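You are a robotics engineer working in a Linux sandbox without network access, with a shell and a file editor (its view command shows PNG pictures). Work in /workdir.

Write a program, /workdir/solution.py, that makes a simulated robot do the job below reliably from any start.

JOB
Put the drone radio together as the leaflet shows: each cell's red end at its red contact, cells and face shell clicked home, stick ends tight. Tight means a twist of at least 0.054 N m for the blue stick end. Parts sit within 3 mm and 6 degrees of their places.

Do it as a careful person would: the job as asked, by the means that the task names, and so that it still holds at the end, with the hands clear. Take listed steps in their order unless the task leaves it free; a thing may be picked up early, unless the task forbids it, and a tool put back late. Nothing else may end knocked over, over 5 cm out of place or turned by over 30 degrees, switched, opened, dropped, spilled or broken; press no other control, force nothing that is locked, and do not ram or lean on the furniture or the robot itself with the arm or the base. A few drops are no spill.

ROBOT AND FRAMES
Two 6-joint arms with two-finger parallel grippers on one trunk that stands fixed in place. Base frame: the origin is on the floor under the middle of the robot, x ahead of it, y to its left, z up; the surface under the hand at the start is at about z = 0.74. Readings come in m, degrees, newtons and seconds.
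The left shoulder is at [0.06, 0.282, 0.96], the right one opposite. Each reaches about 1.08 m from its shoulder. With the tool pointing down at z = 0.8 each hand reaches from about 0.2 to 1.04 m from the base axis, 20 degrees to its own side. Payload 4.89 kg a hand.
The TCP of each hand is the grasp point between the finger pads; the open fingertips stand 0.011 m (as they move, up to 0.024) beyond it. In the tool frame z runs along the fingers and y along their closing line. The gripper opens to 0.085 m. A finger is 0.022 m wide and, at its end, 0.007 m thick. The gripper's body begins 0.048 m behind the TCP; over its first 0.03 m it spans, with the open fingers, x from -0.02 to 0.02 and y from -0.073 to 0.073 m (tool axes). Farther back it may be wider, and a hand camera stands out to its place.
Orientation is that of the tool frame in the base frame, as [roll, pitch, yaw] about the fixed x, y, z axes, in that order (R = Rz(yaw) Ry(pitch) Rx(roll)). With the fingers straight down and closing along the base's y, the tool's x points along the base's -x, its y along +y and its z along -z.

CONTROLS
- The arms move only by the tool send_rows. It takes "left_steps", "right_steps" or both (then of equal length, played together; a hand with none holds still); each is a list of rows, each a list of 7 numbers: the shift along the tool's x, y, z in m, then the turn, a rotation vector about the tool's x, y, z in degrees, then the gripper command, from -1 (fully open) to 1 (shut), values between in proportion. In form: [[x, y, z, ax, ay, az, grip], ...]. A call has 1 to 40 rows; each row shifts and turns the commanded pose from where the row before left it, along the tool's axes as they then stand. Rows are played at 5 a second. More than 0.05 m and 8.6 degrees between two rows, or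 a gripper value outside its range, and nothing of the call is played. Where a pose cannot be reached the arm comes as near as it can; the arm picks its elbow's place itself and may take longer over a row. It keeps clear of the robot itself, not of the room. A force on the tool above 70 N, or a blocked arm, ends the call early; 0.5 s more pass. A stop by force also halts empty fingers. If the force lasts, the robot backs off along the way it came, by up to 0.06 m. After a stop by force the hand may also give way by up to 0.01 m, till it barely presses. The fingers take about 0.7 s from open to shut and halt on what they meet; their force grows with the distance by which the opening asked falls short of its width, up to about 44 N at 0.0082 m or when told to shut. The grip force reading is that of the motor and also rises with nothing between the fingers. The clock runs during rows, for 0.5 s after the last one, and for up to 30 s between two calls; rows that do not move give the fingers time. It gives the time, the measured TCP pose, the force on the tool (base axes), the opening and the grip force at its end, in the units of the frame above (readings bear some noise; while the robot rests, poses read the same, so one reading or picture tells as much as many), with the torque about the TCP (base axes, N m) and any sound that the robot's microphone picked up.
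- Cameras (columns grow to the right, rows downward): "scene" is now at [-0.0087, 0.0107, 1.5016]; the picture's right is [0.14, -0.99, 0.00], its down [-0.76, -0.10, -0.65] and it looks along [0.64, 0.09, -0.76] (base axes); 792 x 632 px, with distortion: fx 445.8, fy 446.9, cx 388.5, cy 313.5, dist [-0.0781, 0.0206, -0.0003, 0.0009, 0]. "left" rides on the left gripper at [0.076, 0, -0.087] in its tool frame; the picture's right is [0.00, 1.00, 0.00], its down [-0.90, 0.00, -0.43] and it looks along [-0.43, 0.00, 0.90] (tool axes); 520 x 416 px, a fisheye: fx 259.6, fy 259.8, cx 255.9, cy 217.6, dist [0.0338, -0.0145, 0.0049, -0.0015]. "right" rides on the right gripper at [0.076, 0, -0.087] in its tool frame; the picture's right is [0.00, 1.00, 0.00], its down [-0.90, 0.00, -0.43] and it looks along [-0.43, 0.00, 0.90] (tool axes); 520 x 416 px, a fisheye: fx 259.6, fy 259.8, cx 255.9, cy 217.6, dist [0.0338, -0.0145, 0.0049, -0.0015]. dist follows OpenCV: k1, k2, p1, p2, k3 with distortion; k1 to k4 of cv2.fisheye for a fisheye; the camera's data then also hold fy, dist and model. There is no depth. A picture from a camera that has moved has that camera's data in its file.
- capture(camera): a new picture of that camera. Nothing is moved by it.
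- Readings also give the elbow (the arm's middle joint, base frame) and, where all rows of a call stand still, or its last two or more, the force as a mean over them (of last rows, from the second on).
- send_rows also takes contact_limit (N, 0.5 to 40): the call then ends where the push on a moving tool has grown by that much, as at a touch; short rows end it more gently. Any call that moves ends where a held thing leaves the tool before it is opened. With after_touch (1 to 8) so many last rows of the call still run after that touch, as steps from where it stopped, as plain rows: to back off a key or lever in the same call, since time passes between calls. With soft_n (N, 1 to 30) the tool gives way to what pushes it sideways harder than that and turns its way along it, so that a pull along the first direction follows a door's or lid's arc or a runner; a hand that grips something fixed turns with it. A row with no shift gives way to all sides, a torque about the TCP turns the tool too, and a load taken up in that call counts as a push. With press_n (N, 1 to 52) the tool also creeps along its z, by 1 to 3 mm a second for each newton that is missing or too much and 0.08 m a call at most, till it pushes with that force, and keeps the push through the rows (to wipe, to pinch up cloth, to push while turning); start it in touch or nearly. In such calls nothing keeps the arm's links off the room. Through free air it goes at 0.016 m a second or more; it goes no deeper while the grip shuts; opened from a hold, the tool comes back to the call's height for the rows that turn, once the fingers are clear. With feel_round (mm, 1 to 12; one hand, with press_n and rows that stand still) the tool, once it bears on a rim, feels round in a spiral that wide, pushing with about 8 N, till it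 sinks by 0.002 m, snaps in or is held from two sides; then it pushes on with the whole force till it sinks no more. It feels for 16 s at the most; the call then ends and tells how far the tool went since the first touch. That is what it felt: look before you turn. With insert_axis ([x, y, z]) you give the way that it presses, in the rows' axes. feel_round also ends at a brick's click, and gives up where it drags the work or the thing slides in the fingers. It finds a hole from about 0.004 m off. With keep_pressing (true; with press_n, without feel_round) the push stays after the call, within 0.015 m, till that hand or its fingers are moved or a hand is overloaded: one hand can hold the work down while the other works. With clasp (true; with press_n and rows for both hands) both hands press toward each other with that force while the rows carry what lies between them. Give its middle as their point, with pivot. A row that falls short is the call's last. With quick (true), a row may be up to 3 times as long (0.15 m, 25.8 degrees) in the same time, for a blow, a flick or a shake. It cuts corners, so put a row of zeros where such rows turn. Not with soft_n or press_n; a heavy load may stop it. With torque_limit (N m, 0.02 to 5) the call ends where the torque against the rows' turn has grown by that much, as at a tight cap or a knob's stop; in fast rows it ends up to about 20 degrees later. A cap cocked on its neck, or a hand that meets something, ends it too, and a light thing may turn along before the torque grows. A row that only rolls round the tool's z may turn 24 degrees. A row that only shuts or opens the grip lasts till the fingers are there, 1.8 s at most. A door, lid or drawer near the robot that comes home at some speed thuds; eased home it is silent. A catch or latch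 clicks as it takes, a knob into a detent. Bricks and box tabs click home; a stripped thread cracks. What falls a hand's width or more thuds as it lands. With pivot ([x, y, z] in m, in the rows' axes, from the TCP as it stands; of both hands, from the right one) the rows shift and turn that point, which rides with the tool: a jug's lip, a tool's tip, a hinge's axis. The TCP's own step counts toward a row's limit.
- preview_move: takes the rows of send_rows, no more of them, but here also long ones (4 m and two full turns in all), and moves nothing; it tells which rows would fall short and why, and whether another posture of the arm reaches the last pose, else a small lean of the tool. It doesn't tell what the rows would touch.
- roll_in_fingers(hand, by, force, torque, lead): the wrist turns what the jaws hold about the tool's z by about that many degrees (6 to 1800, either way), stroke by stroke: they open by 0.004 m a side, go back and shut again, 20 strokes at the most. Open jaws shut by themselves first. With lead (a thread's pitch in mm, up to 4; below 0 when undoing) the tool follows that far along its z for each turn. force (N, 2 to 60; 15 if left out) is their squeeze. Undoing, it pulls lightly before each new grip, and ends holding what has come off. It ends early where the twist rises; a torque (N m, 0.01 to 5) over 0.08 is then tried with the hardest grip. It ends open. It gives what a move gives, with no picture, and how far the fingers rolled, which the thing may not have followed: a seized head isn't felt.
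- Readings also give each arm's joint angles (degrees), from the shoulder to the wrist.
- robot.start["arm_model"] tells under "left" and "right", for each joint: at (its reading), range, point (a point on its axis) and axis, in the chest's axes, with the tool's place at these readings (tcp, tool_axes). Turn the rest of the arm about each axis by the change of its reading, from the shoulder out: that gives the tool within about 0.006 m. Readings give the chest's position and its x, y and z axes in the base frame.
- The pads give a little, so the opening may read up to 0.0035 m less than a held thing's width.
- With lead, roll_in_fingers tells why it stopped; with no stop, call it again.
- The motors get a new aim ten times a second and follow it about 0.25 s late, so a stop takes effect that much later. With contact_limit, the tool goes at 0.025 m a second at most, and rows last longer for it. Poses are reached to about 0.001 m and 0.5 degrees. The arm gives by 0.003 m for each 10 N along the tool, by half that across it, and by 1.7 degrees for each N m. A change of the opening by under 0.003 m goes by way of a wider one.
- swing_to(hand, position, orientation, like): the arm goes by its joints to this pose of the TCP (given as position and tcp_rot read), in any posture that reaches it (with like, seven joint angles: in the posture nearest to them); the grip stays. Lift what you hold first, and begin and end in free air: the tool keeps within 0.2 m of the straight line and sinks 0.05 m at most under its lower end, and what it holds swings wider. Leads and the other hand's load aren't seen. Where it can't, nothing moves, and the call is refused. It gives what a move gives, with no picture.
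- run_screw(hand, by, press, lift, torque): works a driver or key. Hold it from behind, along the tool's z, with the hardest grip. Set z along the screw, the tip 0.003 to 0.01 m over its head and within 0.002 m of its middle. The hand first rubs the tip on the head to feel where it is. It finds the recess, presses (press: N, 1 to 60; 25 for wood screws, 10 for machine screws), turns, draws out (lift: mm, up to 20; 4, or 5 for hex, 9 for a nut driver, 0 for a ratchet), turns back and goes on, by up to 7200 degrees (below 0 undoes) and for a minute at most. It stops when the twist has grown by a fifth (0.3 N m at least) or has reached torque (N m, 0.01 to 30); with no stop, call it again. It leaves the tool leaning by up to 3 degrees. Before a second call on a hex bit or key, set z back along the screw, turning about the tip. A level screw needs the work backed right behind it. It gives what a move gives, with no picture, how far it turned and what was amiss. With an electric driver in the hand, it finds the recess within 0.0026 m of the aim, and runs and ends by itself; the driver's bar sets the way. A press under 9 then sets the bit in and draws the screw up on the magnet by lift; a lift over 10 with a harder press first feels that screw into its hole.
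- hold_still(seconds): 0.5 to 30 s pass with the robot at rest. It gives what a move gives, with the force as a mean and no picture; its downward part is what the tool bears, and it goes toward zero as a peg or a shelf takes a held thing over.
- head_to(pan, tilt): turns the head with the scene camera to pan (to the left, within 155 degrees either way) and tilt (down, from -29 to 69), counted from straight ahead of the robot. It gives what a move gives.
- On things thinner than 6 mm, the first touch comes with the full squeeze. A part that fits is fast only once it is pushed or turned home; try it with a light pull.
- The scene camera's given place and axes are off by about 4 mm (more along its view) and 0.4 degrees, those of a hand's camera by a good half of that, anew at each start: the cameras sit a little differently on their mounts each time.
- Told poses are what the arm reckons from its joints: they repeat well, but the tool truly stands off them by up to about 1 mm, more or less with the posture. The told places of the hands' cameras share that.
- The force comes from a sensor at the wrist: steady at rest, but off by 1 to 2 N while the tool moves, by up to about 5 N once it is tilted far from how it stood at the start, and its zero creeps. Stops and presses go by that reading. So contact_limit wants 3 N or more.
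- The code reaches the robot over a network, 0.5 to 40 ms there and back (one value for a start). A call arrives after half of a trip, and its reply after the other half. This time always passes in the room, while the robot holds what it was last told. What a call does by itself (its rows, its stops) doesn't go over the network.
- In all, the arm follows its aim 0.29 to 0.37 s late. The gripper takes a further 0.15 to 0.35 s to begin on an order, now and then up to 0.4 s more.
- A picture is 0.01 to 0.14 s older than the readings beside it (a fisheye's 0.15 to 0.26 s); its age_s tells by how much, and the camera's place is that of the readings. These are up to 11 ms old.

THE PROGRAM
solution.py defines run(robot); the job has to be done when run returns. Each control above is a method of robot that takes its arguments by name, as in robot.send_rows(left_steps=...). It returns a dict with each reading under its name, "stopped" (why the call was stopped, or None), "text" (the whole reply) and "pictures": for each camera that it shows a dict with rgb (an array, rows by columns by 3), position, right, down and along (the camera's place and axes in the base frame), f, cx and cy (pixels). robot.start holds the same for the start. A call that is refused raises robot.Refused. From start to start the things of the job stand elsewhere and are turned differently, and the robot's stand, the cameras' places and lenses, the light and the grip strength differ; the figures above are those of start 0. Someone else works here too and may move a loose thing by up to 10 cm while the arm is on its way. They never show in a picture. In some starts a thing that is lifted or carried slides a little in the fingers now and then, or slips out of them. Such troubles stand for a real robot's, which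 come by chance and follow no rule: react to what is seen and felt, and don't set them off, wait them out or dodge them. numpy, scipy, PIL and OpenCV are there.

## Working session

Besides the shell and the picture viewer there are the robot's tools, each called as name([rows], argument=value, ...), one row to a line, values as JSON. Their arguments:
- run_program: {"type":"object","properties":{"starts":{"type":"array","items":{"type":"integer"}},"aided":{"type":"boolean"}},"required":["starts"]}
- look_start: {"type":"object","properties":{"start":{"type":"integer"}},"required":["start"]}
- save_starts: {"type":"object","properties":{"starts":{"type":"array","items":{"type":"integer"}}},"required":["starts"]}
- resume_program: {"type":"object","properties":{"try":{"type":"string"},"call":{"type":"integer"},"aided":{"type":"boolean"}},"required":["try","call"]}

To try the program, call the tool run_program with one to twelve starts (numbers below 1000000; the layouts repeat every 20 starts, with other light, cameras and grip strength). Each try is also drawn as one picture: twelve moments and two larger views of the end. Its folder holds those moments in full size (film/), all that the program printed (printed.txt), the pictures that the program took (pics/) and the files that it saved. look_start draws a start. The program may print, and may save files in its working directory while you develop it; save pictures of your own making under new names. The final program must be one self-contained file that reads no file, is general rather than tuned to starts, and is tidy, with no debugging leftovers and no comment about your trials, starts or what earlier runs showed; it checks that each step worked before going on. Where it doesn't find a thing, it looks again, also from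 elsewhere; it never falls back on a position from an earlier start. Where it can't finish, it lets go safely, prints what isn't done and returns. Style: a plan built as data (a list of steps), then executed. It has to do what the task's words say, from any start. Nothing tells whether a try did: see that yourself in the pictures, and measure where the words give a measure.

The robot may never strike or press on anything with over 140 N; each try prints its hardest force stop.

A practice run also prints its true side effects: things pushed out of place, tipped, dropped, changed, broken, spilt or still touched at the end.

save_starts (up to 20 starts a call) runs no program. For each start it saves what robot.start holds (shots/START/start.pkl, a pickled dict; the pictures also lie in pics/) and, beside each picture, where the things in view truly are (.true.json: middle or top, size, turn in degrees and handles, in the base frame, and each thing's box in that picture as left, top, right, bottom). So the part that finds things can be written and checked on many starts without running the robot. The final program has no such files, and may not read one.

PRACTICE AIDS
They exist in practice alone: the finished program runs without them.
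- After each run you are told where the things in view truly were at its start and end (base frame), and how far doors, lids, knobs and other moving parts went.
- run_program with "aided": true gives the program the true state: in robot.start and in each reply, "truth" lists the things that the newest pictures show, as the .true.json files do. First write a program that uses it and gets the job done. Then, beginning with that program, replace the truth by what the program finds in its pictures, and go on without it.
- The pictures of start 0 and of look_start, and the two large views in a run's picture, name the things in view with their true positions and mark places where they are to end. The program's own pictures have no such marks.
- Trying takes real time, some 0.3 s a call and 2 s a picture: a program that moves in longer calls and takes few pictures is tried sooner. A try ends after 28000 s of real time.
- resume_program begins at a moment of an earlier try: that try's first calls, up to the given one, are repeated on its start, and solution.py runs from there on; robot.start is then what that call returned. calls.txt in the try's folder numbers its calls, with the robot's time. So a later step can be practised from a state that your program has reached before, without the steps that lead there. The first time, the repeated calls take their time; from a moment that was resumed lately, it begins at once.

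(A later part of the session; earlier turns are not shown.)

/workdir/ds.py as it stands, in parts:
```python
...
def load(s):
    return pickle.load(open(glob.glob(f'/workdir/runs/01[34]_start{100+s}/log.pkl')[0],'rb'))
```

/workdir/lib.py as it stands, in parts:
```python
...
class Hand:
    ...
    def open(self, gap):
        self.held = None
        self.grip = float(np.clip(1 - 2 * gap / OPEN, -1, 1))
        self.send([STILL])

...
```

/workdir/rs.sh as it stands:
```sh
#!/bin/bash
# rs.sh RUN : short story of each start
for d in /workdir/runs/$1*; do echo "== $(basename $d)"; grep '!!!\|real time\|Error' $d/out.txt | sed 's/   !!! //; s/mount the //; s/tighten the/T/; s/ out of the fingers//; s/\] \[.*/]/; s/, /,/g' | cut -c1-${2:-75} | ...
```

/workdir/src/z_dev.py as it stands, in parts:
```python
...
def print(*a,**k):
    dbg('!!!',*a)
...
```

```bash
cd /workdir && grep -n '' runs/030_start254/out.txt | grep -v '   T ' | awk -F: '{print}' | sed -n '/#183 /,/#300 /p' | grep -v 'move<travel<go' | cut -c1-230 | head -120
```

```text
312:#183 capture left look<look_from<look_twice
315:#185 capture left look<look_from<look_twice
317:   sight stick end 2  0.90 [657, -14, 749]  ; 0.00 [788, 9, 748] 
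318:   fit rate end 2 [657.2, -13.7, 740.1] [-0.0, 0.0, -0.0] d [-0.0, 0.0, 0.0] 0.0deg q1.00
319:   fit rate end 2 [657.2, -13.7, 740.1] [-0.0, 0.0, -0.0] d [0.0, -0.0, -0.0] 0.0deg q1.00
320:   grasp [657.2, -13.7, 768.3] [-180.0, -0.0, 180.0] h-0 [14.  26.   8.5]
322:#187 capture left look<look_from<pick
324:   fit rate end 1 [657.2, -13.5, 740.1] [0.0, 0.0, -0.0] d [-0.0, 0.2, 0.0] 0.0deg q1.00
325:#188 t337 open<pick<mount [1] l p[657.3,-13.3,833.8] r[180.0,0.5,-179.9] F[0.26,-0.05,-0.32] Tz0.01 g25.9/0 
326:#189 t339 move<pick<mount [5] l p[656.9,-13.8,818.1] r[179.7,-0.1,-179.9] F[0.44,0.34,-0.28] Tz0.02 g25.9/0 
327:#190 t342 feel<pick<mount [12,4] l p[657.1,-13.9,768.2] r[179.7,-0.1,-179.9] F[0.14,-0.15,-0.44] Tz0.01 g25.9/0 
328:#191 t343 open<shut<pick [1] l p[657.1,-14.0,768.3] r[179.7,-0.1,179.6] F[0.12,0.1,-0.29] Tz0.02 g14.1/35 
330:   !!! mount the right stick end: the stick end slipped out of the fingers
331:#193 t347 open<let_go<free_hands [1] l p[600.6,99.1,834.6] r[179.9,0.0,179.6] F[0.04,-0.15,-0.86] Tz0.0 g8.0/0 
332:#194 t349 move<let_go<free_hands [6] l p[601.0,98.8,864.0] r[179.9,0.0,179.6] F[-0.2,0.02,-0.49] Tz-0.01 g8.0/0 
333:#195 t351 open<let_go<free_hands [1] l p[601.0,98.8,864.0] r[179.9,0.0,179.6] F[-0.11,-0.12,-0.58] Tz0.0 g85.1/0 
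335:#197 capture left look<look_from<look_twice
338:#199 capture left look<look_from<look_twice
340:   fit measure_radio back 2 [578.3, 147.6, 740.0] [-89.9, -0.0, -0.1] d [-0.1, -0.0, -0.0] 0.0deg q0.88
341:   fit rate end 2 [602.1, 100.1, 787.7] [-89.9, 0.6, -0.2] d [1.7, 0.4, 4.1] 0.7deg q0.03
342:   >>> right stick end 0.0 [-0.4  1.7  4.1] 0.7
344:#201 capture left look<look_from<look_twice
347:#203 capture left look<look_from<look_twice
349:   sight stick end 2  
350:   sight stick end 2 fallen 
351:   fit rate end 2 [600.3, 99.2, 803.9] [0.0, -10.1, 0.1] d [-0.4, -0.0, -2.4] 10.0deg q0.04
352:   fit rate end 2 [602.3, 99.2, 735.8] [0.0, -0.1, -0.2] d [0.0, 0.0, 0.0] 0.0deg q0.00
353:   fit rate end 2 [593.2, 99.2, 745.0] [1.0, 0.0, 0.0] d [0.0, 0.0, 0.0] 0.0deg q0.00
354:   fit rate end 2 [594.4, 94.6, 745.0] [0.866, 0.5, 0.0] d [0.0, 0.0, 0.0] 0.0deg q0.00
355:   fit rate end 2 [597.7, 91.3, 745.0] [0.5, 0.866, 0.0] d [0.0, 0.0, 0.0] 0.0deg q0.00
356:   fit rate end 2 [593.2, 99.2, 745.0] [1.0, 0.0, 0.0] d [0.0, 0.0, 0.0] 0.0deg q0.00
357:   fit rate end 2 [594.4, 94.6, 745.0] [0.866, 0.5, 0.0] d [0.0, 0.0, 0.0] 0.0deg q0.00
358:   fit rate end 2 [597.7, 91.3, 745.0] [0.5, 0.866, 0.0] d [0.0, 0.0, 0.0] 0.0deg q0.00
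359:   fit rate end 2 [602.3, 90.0, 745.0] [0.0, 1.0, 0.0] d [0.0, 0.0, 0.0] 0.0deg q0.00
361:#205 capture left look<look_from<look_twice
364:#207 capture left look<look_from<look_twice
366:   sight stick end 2  
367:   sight stick end 2 fallen 
368:   fit rate end 2 [598.7, 99.9, 805.2] [0.0, -0.0, -0.6] d [-2.0, 0.7, -1.1] 0.4deg q0.04
369:   fit rate end 2 [601.9, 99.1, 735.8] [0.0, -0.1, -0.2] d [0.0, 0.0, 0.0] 0.0deg q0.00
370:   fit rate end 2 [592.8, 99.2, 745.0] [1.0, 0.0, 0.0] d [0.0, 0.0, 0.0] 0.0deg q0.00
371:   fit rate end 2 [594.0, 94.6, 745.0] [0.866, 0.5, 0.0] d [0.0, 0.0, 0.0] 0.0deg q0.00
372:   fit rate end 2 [597.3, 91.3, 745.0] [0.5, 0.866, 0.0] d [0.0, 0.0, 0.0] 0.0deg q0.00
373:   fit rate end 2 [592.8, 99.2, 745.0] [1.0, 0.0, 0.0] d [0.0, 0.0, 0.0] 0.0deg q0.00
374:   fit rate end 2 [594.0, 94.6, 745.0] [0.866, 0.5, 0.0] d [0.0, 0.0, 0.0] 0.0deg q0.00
375:   fit rate end 2 [597.3, 91.3, 745.0] [0.5, 0.866, 0.0] d [0.0, 0.0, 0.0] 0.0deg q0.00
376:   fit rate end 2 [601.9, 90.0, 745.0] [0.0, 1.0, 0.0] d [0.0, 0.0, 0.0] 0.0deg q0.00
377:   !!! mount the right stick end: the stick end is not where it was
379:#209 capture left look<look_from<look_twice
382:#211 capture left look<look_from<look_twice
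384:   fit measure_radio back 2 [578.5, 147.7, 740.0] [-89.9, -0.0, -0.1] d [0.2, 0.1, -0.0] 0.0deg q0.88
385:   fit rate end 2 [602.2, 99.7, 787.8] [-89.9, 0.5, -0.0] d [1.6, -0.1, 4.2] 0.6deg q0.03
386:   >>> right stick end 0.0 [0.1 1.6 4.2] 0.6
388:#213 capture left look<look_from<survey
391:#215 capture left look<look_from<survey
394:#217 capture left look<look_from<survey
397:#219 capture left look<look_from<survey
400:#221 capture left look<look_from<survey
403:#223 capture left look<look_from<survey
406:#225 capture left look<look_from<survey
409:#227 capture left look<look_from<survey
411:   sight stick end 8  0.54 [461, -54, 750]  ; 0.41 [464, -215, 751]  ; 0.00 [830, 198, 748] 
413:#229 capture left look<look_from<look_twice
416:#231 capture left look<look_from<look_twice
418:   sight stick end 2  0.91 [461, -54, 749] 
419:   fit rate end 2 [461.4, -53.9, 739.9] [-0.0, -0.0, -0.0] d [0.0, -0.0, -0.0] 0.0deg q1.00
420:   fit rate end 2 [461.4, -53.9, 739.9] [-0.0, -0.0, -0.0] d [-0.0, 0.0, 0.0] 0.0deg q1.00
421:   grasp [461.4, -53.9, 768.0] [-180.0, 0.0, 180.0] h-0 [14.  26.   8.5]
423:#233 capture left look<look_from<pick
425:   fit rate end 1 [461.6, -53.7, 739.9] [-0.0, 0.0, -0.0] d [0.1, 0.1, 0.0] 0.0deg q1.00
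426:#234 t410 open<pick<mount [1] l p[461.2,-53.8,833.6] r[179.9,-0.1,179.9] F[0.11,0.16,-0.16] Tz0.01 g25.6/0 
427:#235 t411 move<pick<mount [5] l p[462.2,-53.6,818.0] r[-179.8,0.5,179.9] F[0.27,-0.09,-0.74] Tz0.02 g25.6/0 
428:#236 t414 feel<pick<mount [12,4] l p[462.3,-54.5,768.3] r[-179.8,0.5,179.9] F[0.36,0.05,-0.03] Tz0.02 g25.6/0 
429:#237 t416 open<shut<pick [1] l p[462.3,-54.5,768.3] r[-179.8,0.5,179.9] F[0.09,-0.02,0.02] Tz0.01 g14.1/36 
431:#239 capture left look<look_from<bring
433:   held 0.97 [-0.1, 0.3, -0.3] [-0.0, 1.0, 0.1]
434:   fit measure_radio back 1 [578.4, 147.5, 740.0] [-89.9, -0.0, -0.0] d [-0.2, 0.5, -0.0] 0.1deg q1.00
436:#241 capture left look<look_from<bring
438:   held 0.95 [-0.0, 0.0, -0.2] [-0.0, 0.4, 0.0]
439:   fit measure_radio back 1 [578.5, 147.7, 740.0] [-89.9, 0.0, -0.0] d [0.1, 0.1, -0.0] 0.0deg q1.00
440:#242 t424 move<insert<mount [5] l p[601.2,99.1,820.5] r[179.9,1.8,179.9] F[-0.36,0.42,-0.5] Tz0.01 g14.1/36 
441:#243 t426 feel<insert<mount [11,5] l p[601.5,99.0,812.0] r[179.8,1.8,179.9] F[-0.1,-0.6,0.4] Tz0.01 g14.1/36 stopped in row 8 (left hand): TOUCH
442:#244 t428 open<let_go<release [1] l p[601.5,99.0,812.0] r[179.8,1.8,179.9] F[-0.14,-0.05,0.32] Tz0.0 g22.4/0 
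443:#245 t430 move<let_go<release [6] l p[600.4,99.1,844.7] r[179.8,1.8,179.9] F[-0.17,-0.01,-0.75] Tz-0.01 g22.4/0 
444:#246 t431 open<let_go<release [1] l p[600.4,99.1,844.6] r[179.8,1.8,179.9] F[-0.26,-0.07,-0.65] Tz-0.01 g85.1/0 
446:#248 capture left look<look_from<look_twice
449:#250 capture left look<look_from<look_twice
451:   fit measure_radio back 2 [578.7, 147.4, 740.0] [-89.9, 0.0, -0.0] d [0.2, -0.2, 0.0] 0.1deg q1.00
452:   fit rate end 2 [600.9, 99.4, 783.4] [-89.9, 1.3, 0.2] d [0.2, -0.1, -0.1] 1.3deg q1.00
453:   >>> right stick end 0.98 [ 0.1  0.2 -0.1] 1.3
455:#252 t439 open<tighten<carry_out [1] l p[600.5,99.3,839.2] r[-179.8,-0.2,179.8] F[0.41,0.16,-0.15] Tz0.02 g25.6/0 
456:#253 t442 feel<tighten<carry_out [9,4] l p[600.7,99.3,808.7] r[-179.8,-0.2,179.8] F[0.2,0.09,-0.62] Tz0.01 g25.6/0 
457:#254 t492 tighten<carry_out<run roll_in_fingers['left',720,0.7,15,0.05] l p[601.2,98.7,807.2] r[-179.6,0.0,179.9] F[-0.25,0.17,-0.73] Tz0.0 g21.1/0 fingers rolled: 720.0 | strokes: 6
458:#255 t494 open<tighten<carry_out [1] l p[601.2,98.7,807.2] r[-179.6,0.0,179.9] F[-0.14,0.07,-0.76] Tz0.01 g26.2/0 
459:#256 t495 move<tighten<carry_out [5] l p[600.9,99.4,810.7] r[179.9,-0.2,179.9] F[-0.09,0.2,-0.5] Tz0.0 g26.2/0 
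460:#257 t496 feel<tighten<carry_out [3,4] l p[600.7,99.4,809.7] r[179.9,-0.2,179.9] F[-0.54,-0.16,-0.53] Tz0.0 g26.2/0 
461:#258 t546 tighten<carry_out<run roll_in_fingers['left',720,0.7,15,0.05] l p[600.6,99.2,807.3] r[-179.8,-0.4,67.5] F[-0.11,0.01,-0.64] Tz0.0 g20.8/0 fingers rolled: 657.0 | strokes: 6 | stopped: the twist at the wrist rose to t
462:#259 t547 open<tighten<carry_out [1] l p[600.6,99.2,807.3] r[-179.8,-0.4,67.7] F[-0.2,0.17,-0.7] Tz0.0 g25.9/0 
463:#260 t551 move<tighten<carry_out [19] l p[600.5,99.3,811.2] r[-180.0,0.0,-179.8] F[-0.11,-0.2,-0.55] Tz-0.01 g25.9/0 
464:#261 t553 move<bears_twist<tighten [5] l p[600.5,99.1,810.1] r[-180.0,0.0,-179.8] F[0.06,0.25,-0.51] Tz0.0 g25.9/0 
465:#262 t554 twist<bears_twist<tighten [1] l p[600.5,99.1,810.1] r[180.0,0.0,177.8] F[0.0,0.3,-0.3] Tz0.01 g25.9/0 
466:#263 t555 twist<bears_twist<tighten [1] l p[600.5,99.1,810.1] r[180.0,0.0,175.5] F[-0.6,0.0,-0.3] Tz0.02 g25.9/0 
467:#264 t555 twist<bears_twist<tighten [1] l p[600.5,99.1,810.1] r[-180.0,0.0,172.8] F[-0.5,-0.1,0.3] Tz0.02 g25.9/0 
468:#265 t556 twist<bears_twist<tighten [1] l p[600.5,99.0,810.1] r[180.0,0.0,170.3] F[0.4,0.4,-0.9] Tz0.01 g25.9/0 
469:#266 t557 twist<bears_twist<tighten [1] l p[600.4,99.0,810.1] r[180.0,0.0,167.8] F[0.3,-0.2,-0.5] Tz0.01 g25.9/0 
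470:#267 t558 twist<bears_twist<tighten [1] l p[600.4,99.0,810.0] r[180.0,0.0,165.4] F[0.0,0.0,-0.6] Tz0.01 g25.9/0 
471:#268 t559 twist<bears_twist<tighten [1] l p[600.4,99.0,810.0] r[180.0,0.0,162.9] F[0.1,-0.1,-0.4] Tz0.01 g25.9/0 
472:#269 t560 twist<bears_twist<tighten [1] l p[600.4,98.9,810.0] r[-180.0,0.0,160.4] F[-0.3,-0.1,-0.1] Tz0.0 g25.9/0 
473:#270 t561 open<shut<bears_twist [1] l p[601.2,99.4,810.1] r[-180.0,0.0,160.4] F[-0.22,0.03,0.07] Tz0.01 g14.1/36 
474:#271 t562 feel<bears_twist<tighten [4,4] l p[601.2,99.3,810.0] r[-180.0,0.0,160.4] F[0.4,-0.1,0.8] Tz0.01 g14.1/36 stopped in row 3 (left hand): TOUCH
475:#272 t563 twist<bears_twist<tighten [1] l p[601.1,99.3,810.1] r[180.0,0.0,158.1] F[-0.2,0.2,0.0] Tz0.06 g14.1/36 
476:#273 t563 twist<bears_twist<tighten [1] l p[601.1,99.2,810.1] r[-180.0,0.0,155.6] F[-0.8,0.1,-0.1] Tz0.09 g14.1/36 
477:#274 t564 twist<bears_twist<tighten [1] l p[601.1,99.2,810.1] r[180.0,0.0,153.1] F[-0.6,0.2,-0.6] Tz0.1 g14.1/36 
478:#275 t565 twist<bears_twist<tighten [1] l p[601.1,99.2,810.1] r[-180.0,0.0,150.7] F[-0.4,-0.1,-0.5] Tz0.1 g14.1/36 
479:   twists 0.011 [0.049 0.079 0.089 0.089]
480:#276 t566 open<bears_twist<tighten [1] l p[601.0,99.2,810.1] r[-180.0,0.0,150.3] F[-0.14,0.08,-0.6] Tz0.01 g26.2/0 
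481:#277 t568 move<let_go<tighten [7] l p[601.2,99.3,844.1] r[-180.0,0.0,150.3] F[-0.01,0.29,-0.1] Tz0.0 g26.2/0 
482:#278 t570 open<let_go<tighten [1] l p[601.2,99.3,844.2] r[-180.0,0.0,150.3] F[0.1,0.34,-0.25] Tz0.0 g84.8/0 
484:#280 capture left look<look_from<look_twice
487:#282 capture left look<look_from<look_twice
```

View /workdir/runs/030_start254/film.png

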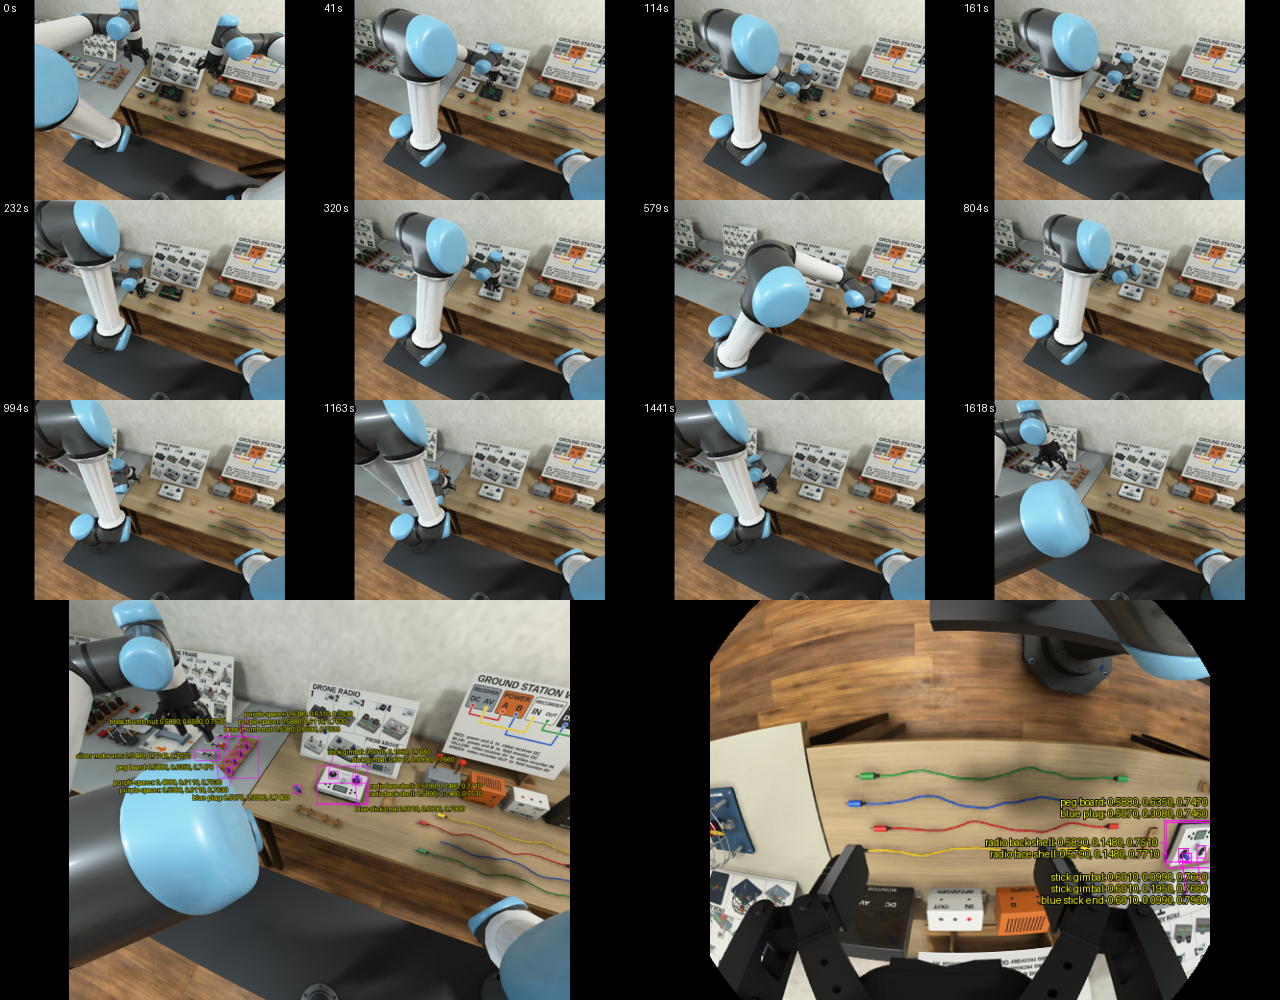

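```bash
cd /workdir && grep -n '^#192 ' runs/030_start254/out.txt | cut -c1-420; grep -v '   T ' runs/030_start254/out.txt | sed -n '/^#282 /,/^#305 /p' | grep -v 'move<travel<go' | cut -c1-200 | head -70; sed -n 1,40p cr.py
```

```text
329:#192 t346 move<travel<go [15] l p[600.6,99.2,834.5] r[179.9,0.0,179.6] F[-0.47,1.23,-0.63] Tz0.0 g0.0/27 heard: thud,thud | stopped in row 12 (left hand): the held thing left the tool; the commanded pose is now the measured one
#282 capture left look<look_from<look_twice
   fit measure_radio back 2 [578.3, 147.9, 740.0] [-90.3, 0.0, -0.0] d [-0.3, 0.5, 0.0] 0.5deg q1.00
   fit rate end 2 [599.5, 100.0, 781.6] [-90.3, 1.0, -0.2] d [-0.5, 0.1, 0.5] 1.0deg q1.00
   >>> right stick end 0.99 [-0.1 -0.5  0.5] 1.0
#284 capture left look<look_from<look_twice
#286 capture left look<look_from<look_twice
   sight stick end 2  0.17 [462, -210, 745]  ; 0.17 [462, -223, 744] 
   sight stick end 2 fallen 0.52 [465, -213, 744] [0.04, 1.0, -0.07] ; 0.08 [461, -251, 744] [-0.19, 0.96, 0.2] ; 0.08 [458, -349, 744] [0.16, 0.99, -0.01]
   fit rate end 2 [470.4, -208.3, 734.8] [-0.457, -0.111, 0.882] d [5.9, 6.6, -7.3] 28.1deg q0.50
   fit rate end 2 [470.1, -217.8, 734.4] [-0.37, 0.514, 0.774] d [4.1, -2.8, -1.4] 39.3deg q0.62
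   fit rate end 2 [465.0, -221.8, 745.0] [0.032, 0.998, -0.059] d [-1.1, 2.3, 0.1] 3.9deg q0.78
   fit rate end 2 [465.5, -203.6, 744.1] [-0.054, -0.993, 0.104] d [-0.5, 2.2, -0.9] 6.7deg q0.72
   fit rate end 2 [465.3, -229.6, 744.6] [-0.083, 0.986, 0.146] d [-5.3, -6.7, -0.4] 26.5deg q0.74
   fit rate end 2 [465.1, -221.8, 744.9] [0.036, 0.997, -0.069] d [-1.0, 0.3, -0.1] 4.5deg q0.80
   fit rate end 2 [465.6, -203.6, 744.0] [-0.052, -0.993, 0.108] d [-0.5, 0.2, -1.0] 6.9deg q0.79
   fit rate end 2 [465.3, -229.9, 744.7] [-0.06, 0.994, 0.089] d [-3.9, -5.1, -3.9] 27.0deg q0.79
   fit rate end 2 [464.4, -222.2, 746.1] [0.094, 0.98, -0.174] d [5.7, 0.6, -0.7] 26.4deg q0.82
#288 capture left look<look_from<look_twice
#290 capture left look<look_from<look_twice
   sight stick end 2  0.20 [462, -223, 746]  ; 0.19 [462, -210, 748]  ; 0.03 [458, -244, 747] 
   sight stick end 2 fallen 0.52 [465, -213, 746] [-0.02, -1.0, 0.06] ; 0.08 [469, -249, 747] [-0.09, -0.97, 0.22] ; 0.06 [450, -348, 742] [-0.16, -0.98, 0.11]
   fit rate end 2 [467.2, -219.8, 739.1] [-0.267, 0.629, 0.73] d [2.8, -4.8, -3.1] 43.1deg q0.74
   fit rate end 2 [468.6, -211.0, 733.8] [-1.0, -17.9, -4.0] d [3.4, 2.2, -6.0] 18.4deg q0.69
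   fit rate end 2 [464.5, -222.4, 746.8] [0.06, 0.986, -0.156] d [-0.8, 0.1, -2.1] 9.6deg q0.79
   fit rate end 2 [465.3, -203.7, 744.6] [-0.035, -0.994, 0.099] d [0.0, 0.4, -4.3] 6.0deg q0.80
   fit rate end 2 [463.7, -205.2, 748.9] [0.131, -0.935, -0.329] d [2.9, 0.1, -0.1] 28.9deg q0.84
   fit rate end 2 [464.1, -204.8, 747.7] [0.08, -0.977, -0.198] d [-0.9, 1.4, 4.5] 12.3deg q0.83
   fit rate end 2 [464.7, -222.2, 746.1] [0.047, 0.991, -0.128] d [-0.3, 2.3, 2.9] 7.8deg q0.73
   fit rate end 2 [465.3, -229.3, 744.9] [-0.086, 0.974, 0.209] d [-2.6, -4.1, -4.0] 27.5deg q0.78
   fit rate end 2 [463.6, -205.2, 748.9] [0.131, -0.935, -0.328] d [4.9, 0.1, -0.0] 28.9deg q0.85
#292 capture left look<look_from<look_along
   fit rate end 3 [465.1, -203.3, 745.5] [-0.013, -1.0, 0.011] d [1.4, 1.9, -3.4] 21.6deg q0.69
   fit rate end 3 [464.3, -222.6, 748.1] [0.061, 0.968, -0.242] d [-0.5, -1.0, 2.5] 13.6deg q0.78
   grasp [465.5, -203.4, 768.1] [-0.031, -0.499, -0.866] h-94 [14.  26.   0.8]
#294 capture left look<look_from<pick
   fit rate end 1 [464.7, -222.7, 748.1] [0.022, 0.97, -0.242] d [0.4, -0.1, 0.0] 2.3deg q0.76
#295 t601 open<pick<mount [1] l p[467.6,-170.9,824.0] r[180.0,30.1,86.3] F[0.46,1.51,0.95] Tz-0.03 g26.2/0 
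#296 t602 move<pick<mount [5] l p[465.6,-178.6,811.4] r[179.7,29.8,88.6] F[0.69,1.27,0.6] Tz-0.02 g26.2/0 
#297 t605 feel<pick<mount [12,4] l p[465.5,-203.1,768.0] r[179.7,29.8,88.6] F[0.54,1.17,0.42] Tz-0.01 g26.2/0 
#298 t606 open<shut<pick [1] l p[465.5,-203.1,768.1] r[179.7,29.8,88.6] F[0.79,1.21,0.58] Tz-0.03 g12.2/35 
   !!! mount the left stick end: the stick end has to be taken afresh
#300 t616 feel<set_down<free_hands [19,4] l p[420.1,-36.0,777.0] r[179.0,-60.2,120.7] F[-1.4,-3.3,-0.5] Tz-0.33 g12.2/36 stopped in row 8 (left hand): TOUCH
#303 t627 feel<set_down<free_hands [19,4] l p[492.3,312.7,776.8] r[-179.8,-60.5,-120.3] F[0.8,1.4,1.8] Tz0.07 g12.2/36 stopped in row 6 (left hand): TOUCH
import sys,re; sys.path.insert(0,'/workdir')
from st import *
def crop(v,p,h=32,k=5,g=0.7):
    c=np.round(v.project(np.array(p))).astype(int); im=gam(np.clip(v.image,0,255).astype(np.uint8),g)
    return cv2.resize(cv2.copyMakeBorder(im,h,h,h,h,0)[c[1]:c[1]+2*h,c[0]:c[0]+2*h],None,fx=k,fy=k,interpolation=cv2.INTER_CUBIC)
if __name__=='__main__':
  n='025_start139'; L,P,V,cam,R=prep(n,firstradio(n)); ids=[i for i in sorted(V) if 284<i<297]; print(ids)
  ims=[crop(V[i],(0.491,0.057,0.747)) for i in ids[-4:]]
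  n='025_start150'; L,P,V,cam,R=prep(n,firstradio(n))
  ims+=[crop(V[i],(0.614,0.188,0.76),h=53,k=3) for i in (231,233,235,237)]
  sheet(ims,'a',4)
```

```bash
cd /workdir && cat /tmp/sl.py; ls runs | cut -c1-3 | uniq -c | tr '\n' ' '; echo; for d in runs/*/; do n=$(grep -c 'stick end slipped' $d/out.txt 2>/dev/null); [ "$n" != "0" ] && [ -n "$n" ] && echo -n "$(basename $d):$n:$(grep -c 'inject' $d/solution.py) "; done
```

```text
import re,sys,glob,numpy as np
for d in sorted(sum([glob.glob(f'/workdir/runs/{p}*') for p in sys.argv[1:]],[])):
    L=open(d+'/out.txt').read().split('\n'); T=None
    for i,l in enumerate(L):
        if 'the cell slipped' in l and not any('DROP' in x for x in L[i-4:i]):
            p=re.search(r'p\[(.*?)\]',L[i-1]); p=np.array(eval(p[1]))
            pick=[x for x in L[:i] if 'open<shut<pick' in x][-1]; q=np.array(eval(re.search(r'p\[(.*?)\]',pick)[1]))
            nxt=[x for x in L[i:] if x.startswith('   T')][1]
            print(d[-12:],'from',q.round().tolist(),'at',p.round().tolist(),re.findall(r'cell(\S+)',nxt))
      1 002       1 003       1 004       1 005       1 006       1 007       1 008       1 009       1 010       1 011       1 012      10 013      10 014       1 015       2 016       1 017       2 018       2 019       1 020       4 021       8 022       3 023       6 024      10 025      12 026      10 027      10 028      12 029      12 030 
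024_start133:2:0 024_start145:2:0 025_start136:2:0 025_start138:2:0 025_start139:1:0 025_start141:2:0 025_start142:2:0 025_start154:2:0 025_start155:2:0 025_start167:2:0 027_start139:2:0 027_start150:4:0 027_start207:2:0 027_start212:2:0 027_start214:2:0 027_start215:2:0 027_start216:2:0 027_start218:2:0 028_start137:2:0 028_start207:2:0 028_start213:2:0 028_start217:2:0 028_start219:2:0 028_start220:2:0 028_start221:2:0 028_start223:3:0 028_start224:2:0 030_start254:1:0 
```

```bash
cd /workdir && cat x_inject.py; ./rs.sh 030 60
```

```text
_bring=Job.bring; _dropped={}; _rng=None
DROP_KINDS=('cell','gimbal','face shell','stick end')
def _bring2(self,hand,step):
    global _rng
    if _rng is None: _rng=np.random.default_rng(int(self.radio[0,3]*1e7))
    if step.name not in _dropped and step.kind.name in DROP_KINDS:
        tool=self.setting_for(hand,step); _dropped[step.name]=1
        h=self.carrying_height(hand,tool)+hand.overhang(); hand.move(at_height(hand.aim,h))
        f=_rng.uniform(0.05,1.0); a=hand.aim
        w0,w1=hand.winding(a),hand.winding(tool)
        hand.move(tool_at(a[:3,3]+f*(tool-a)[:3,3],h,w0+f*(w1-w0)))
        dbg('!!! DROP',step.name,round(f,2),_ps(hand.pose@hand.held.pose))
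        g=float(1-2*(hand.gap+0.01)/OPEN)
        hand.robot.send_rows(**{hand.side+'_steps':[[0,0,0,0,0,0,g]]*3})
        hand.send([STILL]*5)
    _bring(self,hand,step)
Job.bring=_bring2
== 030_start229
right cell: the cell slipped|left gimbal: the gimbal slipped|The radio is together.|real time 846 cpu 75|
== 030_start230
right cell: the fingers met something|right cell: the cell has to be taken afresh|The radio is together.|real time 848 cpu 59|
== 030_start231
The radio is together.|real time 801 cpu 49|
== 030_start240
2 left cell: the cell slipped|The radio is together.|real time 899 cpu 58|
== 030_start241
The radio is together.|real time 784 cpu 50|
== 030_start242
face shell: the fingers missed the face shell|The radio is together.|real time 868 cpu 56|
== 030_start243
left gimbal: the gimbal slipped|right gimbal: the gimbal slipped|The radio is together.|real time 863 cpu 58|
== 030_start244
right stick end: it is not home|2 right stick end: the stick end has to be taken afresh|The radio is together.|real time 910 cpu 63|
== 030_start246
The radio is together.|real time 743 cpu 48|
== 030_start251
right cell: it is not home|left cell: it is not home|The radio is together.|real time 758 cpu 48|
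== 030_start254
right cell: the cell slipped|face shell: the face shell slipped|right stick end: the stick end slipped|right stick end: the stick end is not where it was|5 left stick end: the stick end has to be taken afresh|left stick end: the stick end is not where it was|7 left stick end: the stick end has to be taken afresh|left stick end: it is not home|4 left stick end: the stick end has to be taken afresh|left stick end: the stick end is not where it was|left stick end: no loose stick end is in sight|Not done: left stick end,T left stick end|real time 1891 cpu 207|
== 030_start257
The radio is together.|real time 779 cpu 50|
```

```bash
cd /workdir && cat > /tmp/sl2.py <<'E'
import re,sys,glob,numpy as np
for d in sorted(glob.glob('/workdir/runs/0*')):
    try: L=open(d+'/out.txt').read().split('\n')
    except: continue
    for i,l in enumerate(L):
        m=re.search(r'the (cell|gimbal|stick end|face shell) slipped',l)
        if m and not any('DROP' in x for x in L[i-4:i]):
            k={'cell':'cell','gimbal':'gimbal','stick end':'end','face shell':'shell'}[m[1]]
            p=re.search(r'p\[(.*?)\]',L[i-1])
            if not p: continue
            p=np.array(eval(p[1]))
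            pk=[j for j,x in enumerate(L[:i]) if 'shut<pick' in x]
            if not pk: continue
            q=np.array(eval(re.search(r'p\[(.*?)\]',L[pk[-1]])[1]))
            before=[x for x in L[:i] if x.startswith('   T') and k+'[' in x]
            nx=[x for x in L[i:] if x.startswith('   T')][:4]
            S=lambda xs:{tuple(eval(a)) for x in xs for a in re.findall(k+r'(\[.*?\])',x)}
            old=S(before[-12:]); new=[a for a in S(nx) if all(np.linalg.norm(np.subtract(a,o))>3 for o in old)]
            dist=[round(np.linalg.norm(np.array(a[:2])-p[:2])) for a in new]
            t=re.search(r'\[(\d+)\] l p',L[i-1]); r=re.search(r'row (\d+)',L[i-1]); h=re.search(r'heard: (\S+)',L[i-1])
            print(d[-12:].replace('start',''),k,'from',q.round().astype(int).tolist(),'at',p.round().astype(int).tolist(),f"row {r and r[1]}/{t and t[1]}",h and h[1],new[:1],dist[:1])
E
python /tmp/sl2.py | sed 's/, /,/g'
```

```text
021_124 shell from [668,379,786] at [682,306,852] row 8/19 None [(663,380,757)] [77]
021_125 shell from [578,359,786] at [578,359,811] row 6/6 None [(575,358,757)] [3]
021_125 shell from [575,358,786] at [574,358,811] row 7/7 None [(573,361,757)] [3]
022_128 cell from [460,-37,765] at [507,40,831] row 14/30 None [(482,31,749)] [26]
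022_130 cell from [556,78,766] at [540,144,833] row 10/14 None [(528,187,749)] [45]
024_130 cell from [544,74,770] at [513,-56,833] row 13/26 None [(461,17,749)] [89]
024_135 cell from [457,216,774] at [462,148,833] row 9/21 None [(461,221,757)] [73]
025_136 cell from [492,264,768] at [587,236,802] row 8/15 None [(536,259,749)] [56]
025_136 cell from [550,-1,766] at [550,-1,831] row 7/7 None [] []
025_138 cell from [578,207,767] at [578,207,802] row 6/6 None [(576,200,749)] [8]
025_138 cell from [617,120,765] at [671,114,801] row 17/29 None [(651,121,756)] [21]
025_138 gimbal from [829,-100,772] at [610,-78,838] row 10/None None [(602,-189,762)] [111]
025_138 shell from [688,261,786] at [698,184,851] row 8/23 None [(688,271,757)] [87]
025_141 cell from [495,22,766] at [545,50,832] row 9/15 None [(517,23,749)] [39]
025_141 gimbal from [580,-25,772] at [504,-84,800] row None/17 None [(505,-85,762)] [1]
025_154 gimbal from [433,18,772] at [453,24,804] row 3/26 None [(479,40,773)] [31]
025_155 shell from [554,210,800] at [554,121,852] row 9/22 None [(558,194,770)] [74]
026_204 shell from [667,379,785] at [663,331,850] row 8/14 None [] []
027_150 shell from [532,279,786] at [532,279,852] row 7/7 None [(535,279,757)] [3]
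027_150 shell from [535,280,786] at [564,198,852] row 9/24 None [(544,273,757)] [77]
027_150 end from [557,-113,768] at [510,138,854] row 19/26 None [(513,71,751)] [67]
027_150 end from [521,-159,768] at [516,-59,856] row 14/39 None [(423,-25,747)] [99]
027_212 gimbal from [521,-11,772] at [567,37,806] row None/7 None [(559,34,762)] [9]
027_214 shell from [598,356,786] at [597,356,850] row 7/7 None [(601,357,757)] [4]
027_214 shell from [602,356,786] at [578,283,851] row 12/14 None [(589,321,757)] [39]
027_215 gimbal from [471,-193,772] at [471,-193,837] row 7/7 None [] []
028_223 end from [669,-137,768] at [733,-7,833] row 12/13 None [(602,-14,747)] [131]
028_224 cell from [511,125,769] at [511,125,801] row 6/6 None [(512,138,751)] [13]
029_225 cell from [465,-59,766] at [551,23,802] row 11/16 None [(513,-11,749)] [51]
029_225 shell from [577,358,786] at [615,59,860] row 11/15 None [(609,63,775)] [7]
029_228 cell from [452,-128,766] at [487,-44,802] row 12/32 None [(475,-78,749)] [36]
029_233 cell from [520,64,766] at [604,117,802] row 14/21 None [(573,97,749)] [36]
029_235 shell from [546,319,786] at [562,-1,859] row 7/14 None [(560,-28,781)] [27]
029_238 cell from [579,207,766] at [711,110,791] row None/5 snap [(711,110,758)] [0]
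029_239 cell from [450,302,769] at [576,154,801] row 21/21 None [(557,163,760)] [21]
030_229 cell from [466,0,768] at [551,84,801] row 10/15 None [(488,39,749)] [77]
030_229 gimbal from [721,-18,772] at [637,177,809] row 15/16 None [(643,176,772)] [6]
030_240 cell from [596,-32,766] at [648,52,802] row 11/22 None [(630,6,749)] [49]
030_240 cell from [630,7,766] at [685,111,834] row 13/17 None [(600,95,758)] [87]
030_243 gimbal from [558,-154,772] at [615,-52,806] row 9/19 None [(560,-150,762)] [112]
030_243 gimbal from [863,-214,772] at [762,-205,806] row 10/None None [(843,-214,762)] [81]
030_254 cell from [471,241,774] at [493,203,806] row 8/23 None [(490,179,749)] [24]
030_254 shell from [597,357,786] at [592,267,852] row 9/23 None [(602,360,757)] [94]
030_254 end from [657,-14,768] at [601,99,834] row 12/15 thud,thud [(81,164,53)] [524]
```

```bash
cd /workdir && sed -n '186,194p' runs/030_start254/calls.txt | cut -c1-150; cat build.sh; cat > /tmp/mkx.py <<'E'
import sys,pickle
run,first,last,gap=sys.argv[1],int(sys.argv[2]),int(sys.argv[3]),float(sys.argv[4])
st,L=pickle.load(open(f'/workdir/runs/{run}/log.pkl','rb'))
calls=[(n,k) for n,k,r in L[first-1:last]]
g=1-2*gap/85
for n,k in calls:
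    for r in k.get('left_steps',[]):
        if r[6]==1: r[6]=g
src=f'''
CALLS={calls!r}
def run(robot):
    for n,k in CALLS:
        r=getattr(robot,n)(**k)
        print(n,[l for l in r['text'].split('\\n') if l.startswith(('time','left_position','left_finger','left_grasp','heard','stopped'))])
    robot.hold_still(seconds=2)
    r=robot.capture(camera='left')
    print([(t['name'],t['centre']) for t in r.get('truth',[]) if 'stick end' in t['name']])
'''
open('/workdir/solution.py','w').write(src)
E
python /tmp/mkx.py 030_start254 188 192 0; grep -c . solution.py; python - <<'E'
import pickle,numpy as np
st,L=pickle.load(open('/workdir/runs/030_start254/log.pkl','rb'))
print(np.round(np.array(L[191][1]['left_steps'])[:,:3]*1000,1).tolist())
E
```

```text
186 335.6 s send_rows
187 335.6 s capture
188 337.3 s send_rows
189 338.9 s send_rows
190 341.9 s send_rows
191 343.1 s send_rows
192 345.8 s send_rows
193 347.1 s send_rows
194 348.9 s send_rows
#!/bin/bash
cd /workdir; cat src/[a-y]_*.py > lib.py
[ "$1" = dev ] && cat lib.py src/z_dev.py $2 > solution.py
[ "$1" = final ] && cp lib.py solution.py
exit 0
8
[[0.0, -0.0, -21.8], [0.0, -0.0, -21.7], [0.0, -0.0, -21.8], [8.8, -0.0, 0.0], [9.6, 22.6, 0.0], [9.6, 22.6, 0.0], [9.7, 22.6, 0.1], [9.7, 22.6, 0.0], [9.7, 22.6, 0.1], [-0.0, -0.0, 0.0], [-0.0, -0.0, 0.0], [0.0, 0.0, 0.0], [0.0, 0.0, 0.0], [0.0, 0.0, 0.0], [0.0, 0.0, 0.0]]
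```

resume_program(try="030_start254", call=187, aided=true)

```text
start 254: the program ran to its end; ended at 348 s after 7 calls; force stops 0; side effects: none; picture: runs/031_start254/film.png
truly, at the start (base frame, m): radio back shell middle [0.589, 0.148, 0.751], turned -90.0 degrees; stick gimbal middle [0.433, 0.018, 0.762], turned -57.0 degrees; stick gimbal middle [0.474, 0.359, 0.762], turned -109.0 degrees; lithium cell middle [0.468, 0.242, 0.752], turned 161.0 degrees; lithium cell middle [0.367, 0.102, 0.749], turned 77.0 degrees; radio face shell middle [0.597, 0.356, 0.757], turned -96.0 degrees; blue stick end middle [0.462, -0.054, 0.749], turned -144.0 degrees; blue stick end middle [0.658, -0.014, 0.749], turned 164.0 degrees; peg block middle [0.57, -0.035, 0.747], turned -90.0 degrees; red plug middle [0.52, -0.172, 0.746], turned 180.0 degrees; yellow plug middle [0.575, -0.23, 0.746], turned 180.0 degrees; blue plug middle [0.465, -0.217, 0.746], turned 180.0 degrees; green plug middle [0.41, -0.18, 0.746], turned 180.0 degrees; cell rest middle [0.44, 0.188, 0.749], turned -92.0 degrees; radio leaflet middle [0.784, 0.164, 0.873], turned -89.0 degrees; purple spacer middle [0.488, 0.611, 0.763], turned -90.0 degrees
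truly, at the end (base frame, m): radio back shell middle [0.589, 0.147, 0.751], turned -90.0 degrees; stick gimbal middle [0.601, 0.099, 0.766], turned -89.0 degrees; stick gimbal middle [0.6, 0.195, 0.766], turned -90.0 degrees; radio face shell middle [0.579, 0.147, 0.771], turned -90.0 degrees; blue stick end middle [0.462, -0.054, 0.749], turned -144.0 degrees; blue stick end middle [0.568, 0.024, 0.747], turned 147.0 degrees; peg block middle [0.57, -0.035, 0.747], turned -90.0 degrees; radio leaflet middle [0.784, 0.164, 0.873], turned -89.0 degrees; cell rest middle [0.419, 0.191, 0.749], turned -94.0 degrees; red plug middle [0.52, -0.172, 0.746], turned 180.0 degrees; yellow plug middle [0.575, -0.23, 0.746], turned 180.0 degrees; green plug middle [0.41, -0.18, 0.746], turned 180.0 degrees; blue plug middle [0.465, -0.217, 0.746], turned 180.0 degrees
send_rows ['time: 337.0', 'left_position: [0.6576, -0.0133, 0.8338]', 'left_finger_gap: 0.0259', 'left_grasp_force: 0.0']
send_rows ['time: 338.6', 'left_position: [0.658, -0.0142, 0.8182]', 'left_finger_gap: 0.0259', 'left_grasp_force: 0.1']
send_rows ['time: 341.6', 'left_position: [0.6573, -0.0139, 0.7684]', 'left_finger_gap: 0.0259', 'left_grasp_force: 0.0']
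send_rows ['time: 342.8', 'left_position: [0.6573, -0.0139, 0.7685]', 'left_finger_gap: 0.0141', 'left_grasp_force: 36.1']
send_rows ['time: 345.6', 'left_position: [0.6005, 0.0986, 0.8342]', 'left_finger_gap: 0.0', 'left_grasp_force: 27.8', 'stopped in row 12 (left hand): the held thing left the tool; the commanded pose is now the measured one']
[('blue stick end', [0.462, -0.054, 0.749]), ('blue stick end', [0.568, 0.024, 0.747])]
```

```bash
cd /workdir && python /tmp/mkx.py 030_start254 188 192 11.5 && grep -c . solution.py
```

```text
8
```

resume_program(try="030_start254", call=187, aided=true)

```text
start 254: the program ran to its end; ended at 349 s after 7 calls; force stops 0; side effects: rc tip1 is still touched; picture: runs/032_start254/film.png
truly, at the start (base frame, m): radio back shell middle [0.589, 0.148, 0.751], turned -90.0 degrees; stick gimbal middle [0.433, 0.018, 0.762], turned -57.0 degrees; stick gimbal middle [0.474, 0.359, 0.762], turned -109.0 degrees; lithium cell middle [0.468, 0.242, 0.752], turned 161.0 degrees; lithium cell middle [0.367, 0.102, 0.749], turned 77.0 degrees; radio face shell middle [0.597, 0.356, 0.757], turned -96.0 degrees; blue stick end middle [0.462, -0.054, 0.749], turned -144.0 degrees; blue stick end middle [0.658, -0.014, 0.749], turned 164.0 degrees; peg block middle [0.57, -0.035, 0.747], turned -90.0 degrees; red plug middle [0.52, -0.172, 0.746], turned 180.0 degrees; yellow plug middle [0.575, -0.23, 0.746], turned 180.0 degrees; blue plug middle [0.465, -0.217, 0.746], turned 180.0 degrees; green plug middle [0.41, -0.18, 0.746], turned 180.0 degrees; cell rest middle [0.44, 0.188, 0.749], turned -92.0 degrees; radio leaflet middle [0.784, 0.164, 0.873], turned -89.0 degrees; purple spacer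 middle [0.488, 0.611, 0.763], turned -90.0 degrees
truly, at the end (base frame, m): radio back shell middle [0.589, 0.147, 0.751], turned -90.0 degrees; stick gimbal middle [0.601, 0.099, 0.766], turned -89.0 degrees; stick gimbal middle [0.6, 0.195, 0.766], turned -90.0 degrees; radio face shell middle [0.579, 0.147, 0.771], turned -90.0 degrees; blue stick end middle [0.462, -0.054, 0.749], turned -144.0 degrees; blue stick end middle [0.601, 0.099, 0.815], turned 164.0 degrees; peg block middle [0.57, -0.035, 0.747], turned -90.0 degrees; radio leaflet middle [0.784, 0.164, 0.873], turned -89.0 degrees; cell rest middle [0.419, 0.191, 0.749], turned -94.0 degrees; red plug middle [0.52, -0.172, 0.746], turned 180.0 degrees; yellow plug middle [0.575, -0.23, 0.746], turned 180.0 degrees; green plug middle [0.41, -0.18, 0.746], turned 180.0 degrees; blue plug middle [0.465, -0.217, 0.746], turned 180.0 degrees
send_rows ['time: 337.2', 'left_position: [0.6573, -0.0131, 0.8337]', 'left_finger_gap: 0.0259', 'left_grasp_force: 0.0']
send_rows ['time: 338.8', 'left_position: [0.6574, -0.0137, 0.818]', 'left_finger_gap: 0.0259', 'left_grasp_force: 0.1']
send_rows ['time: 341.8', 'left_position: [0.6572, -0.014, 0.768]', 'left_finger_gap: 0.0259', 'left_grasp_force: 0.0']
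send_rows ['time: 343.0', 'left_position: [0.6572, -0.014, 0.768]', 'left_finger_gap: 0.0141', 'left_grasp_force: 6.0']
send_rows ['time: 346.6', 'left_position: [0.6006, 0.0991, 0.8336]', 'left_finger_gap: 0.0141', 'left_grasp_force: 6.2']
[('blue stick end', [0.462, -0.054, 0.749]), ('blue stick end', [0.601, 0.099, 0.815])]
```

```bash
cd /workdir && ./build.sh final && cat mkcases.py tfall.py; ls -la cases*.pkl; cat /tmp/mg.py
```

```text
import sys,re; sys.path.insert(0,'/workdir')
from st import *
NAMES={'cell':'lithium cell','gimbal':'stick gimbal','face shell':'radio face shell','stick end':'blue stick end'}
cases=[]
for d in sorted(sum([glob.glob(f'/workdir/runs/{p}*') for p in sys.argv[2:]],[])):
    n=d.split('/')[-1]; lines=open(d+'/out.txt').read().split('\n'); todo=[]; caps=[]; last=None; hot=False
    for l in lines:
        m=re.match(r'#(\d+) capture (\w+)',l)
        if m: caps.append((int(m[1]),m[2]))
        if 'fit measure_radio' in l or 'fit calibrate' in l:
            if float(l.split('q')[-1])>0.53: m=re.findall(r'\[(.*?)\]',l); last=(*np.array(eval(m[0]))[:2]/1000,eval(m[1])[0])
        m=re.match(r'   sight (cell|gimbal|face shell|stick end) 2 fallen(.*)',l)
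        if m and caps[-1][1]=='left': todo.append((m[1],caps[-2][0],caps[-1][0],last,m[2][:6]))
    if not todo: continue
    L,P,V,cam,R=prep(n,firstradio(n)); seen={}
    for name,a,b,rad,old in todo:
        T=P[b][3]; Rr=frame((rad[0],rad[1],TABLE),turn('z',rad[2])); xy=V[b].tool[:2,3]
        sh=[t for t in T if t['name']=='radio back shell']
        if sh and sh[0]['centre'][2]>0.753: continue
        mounted=[]; loose=[]
        for t in T:
            if t['name'] not in NAMES.values(): continue
            st=[k for k,s in enumerate(PLAN) if NAMES[s.kind.name]==t['name'] and np.linalg.norm(middle_of(s.kind,Rr@s.seat)-t['centre'])<0.004 and (t['tilt']<4 or s.kind is CELLS)]
            (mounted.append(st[0]) if st else loose.append(t))
        tg=[t for t in loose if t['name']==NAMES[name] and np.abs(np.array(t['centre'][:2])-xy).max()<0.1]
        if not tg: continue
        t=min(tg,key=lambda t:np.linalg.norm(np.array(t['centre'][:2])-xy)); key=(name,tuple(np.round(np.array(t['centre'])*200)),tuple(np.round(V[b].tool[:3,3]*50)))
        if key in seen: continue
        seen[key]=1
        cases.append(dict(run=n,name=name,ids=(a,b),pics=[P[a][:3],P[b][:3]],cam=(cam.hue,cam.correction),radio=Rr,mounted=mounted,truth=t,others=[u for u in tg if u is not t],xy=xy,old=old))
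pickle.dump(cases,open(sys.argv[1],'wb')); print(len(cases),{k:sum(c['name']==k for c in cases) for k in NAMES})
import sys,time; sys.path.insert(0,'/workdir')
from lg import *
from multiprocessing import Pool
cv2.setNumThreads(1)
KN={k.name:k for k in (CELLS,GIMBALS,FACE,ENDS)}
def setup(c):
    cam=Camera(*c['cam']); vs=[vw(p,cam) for p in c['pics']]
    return KN[c['name']],vs,[Body(BACK_SHELL,c['radio'])]+[Body(PLAN[k].kind.model,c['radio']@PLAN[k].seat) for k in c['mounted']]
def one(c):
    k,vs,B=setup(c); t0=time.time()
    f=sightings(k,vs,around(c['xy'],NEARBY),B,most=4)+sightings(k,vs,around(c['xy'],NEARBY),B,True,4); f=unexplained(k,f+[rate(k,g,vs,B,ANYHOW,fallen=True) for g in guesses_after_fall(k,resting(k.model,k.attitudes[0],c['xy']),vs[::-1],B)],B)
    f=[(r,p) for r,p in f if all(np.linalg.norm(middle_of(k,p)-u['centre'])>0.012 for u in c['others'])]
    r,p=f[0] if f else (0,np.eye(4)); e=np.linalg.norm(middle_of(k,p)-c['truth']['centre'])*1000
    tilt=np.degrees(np.arccos(np.clip(p[2,2],-1,1)))
    wrong=max([q for q,u in f if np.linalg.norm(middle_of(k,u)-c['truth']['centre'])>0.02],default=0)
    return r/k.rating,e,tilt,time.time()-t0,wrong/k.rating
if __name__=='__main__':
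    C=pickle.load(open(sys.argv[1],'rb')); idx=[i for i,c in enumerate(C) if len(sys.argv)<3 or c['name'].startswith(sys.argv[2])]
    t0=time.time(); R=np.array(Pool(2).map(one,[C[i] for i in idx],1))
    for i,r in zip(idx,R):
        c=C[i]
        if r[0]<1.2 or r[1]>4 or r[4]>0.8: print(i,c['run'][-3:],c['name'],c['ids'],np.round(np.array(c['truth']['centre'])*1000).astype(int),'t',c['truth']['tilt'],'->',r)
    print(round(time.time()-t0),'s',len(R),'found',np.sum((R[:,0]>1)&(R[:,1]<5)),'wrong',np.sum((R[:,0]>1)&(R[:,1]>=5)),'median',np.median(R,0))
-rw-r--r-- 1 agent agent 87060337 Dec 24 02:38 cases1.pkl
-rw-r--r-- 1 agent agent 63671199 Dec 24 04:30 cases2.pkl
import re,sys,glob,numpy as np,collections
S=collections.defaultdict(list)
for d in sorted(sum([glob.glob(f'/workdir/runs/{p}*') for p in sys.argv[1:]],[])):
    k=None
    for l in open(d+'/out.txt'):
        n=d[-3:]
        if m:=re.match(r'   sight (cell|gimbal|face shell|stick end) 2  ([\d.]+)',l): S['sight '+m[1]].append((float(m[2]),n)); k=m[1]
        elif m:=re.match(r'   held ([\d.]+)',l): S['held '+str(k)].append((float(m[1]),n))
        elif m:=re.match(r'   >>> (?:\w+ )?(cell|gimbal|shell|stick end) ([\d.]+) \[(.*)\] ([\d.]+)',l):
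            if float(m[2])>0.3:
                v=np.array(m[3].split(),float); S['seat '+m[1]].append((float(m[2]),n)); S['-lat '+m[1]].append((-round(np.hypot(*v[:2]),1),n)); S['-dz '+m[1]].append((-abs(v[2]),n)); S['-tilt '+m[1]].append((-float(m[4]),n))
        elif m:=re.match(r'   fit (calibrate|measure_radio) back (\d).* q([\d.]+)',l): S[m[1]+m[2]].append((float(m[3]),n))
for k in sorted(S): v=sorted(S[k]); print(k,len(v),'med',v[len(v)//2][0],' '.join(f'{a}@{b}' for a,b in v[:6]))
```

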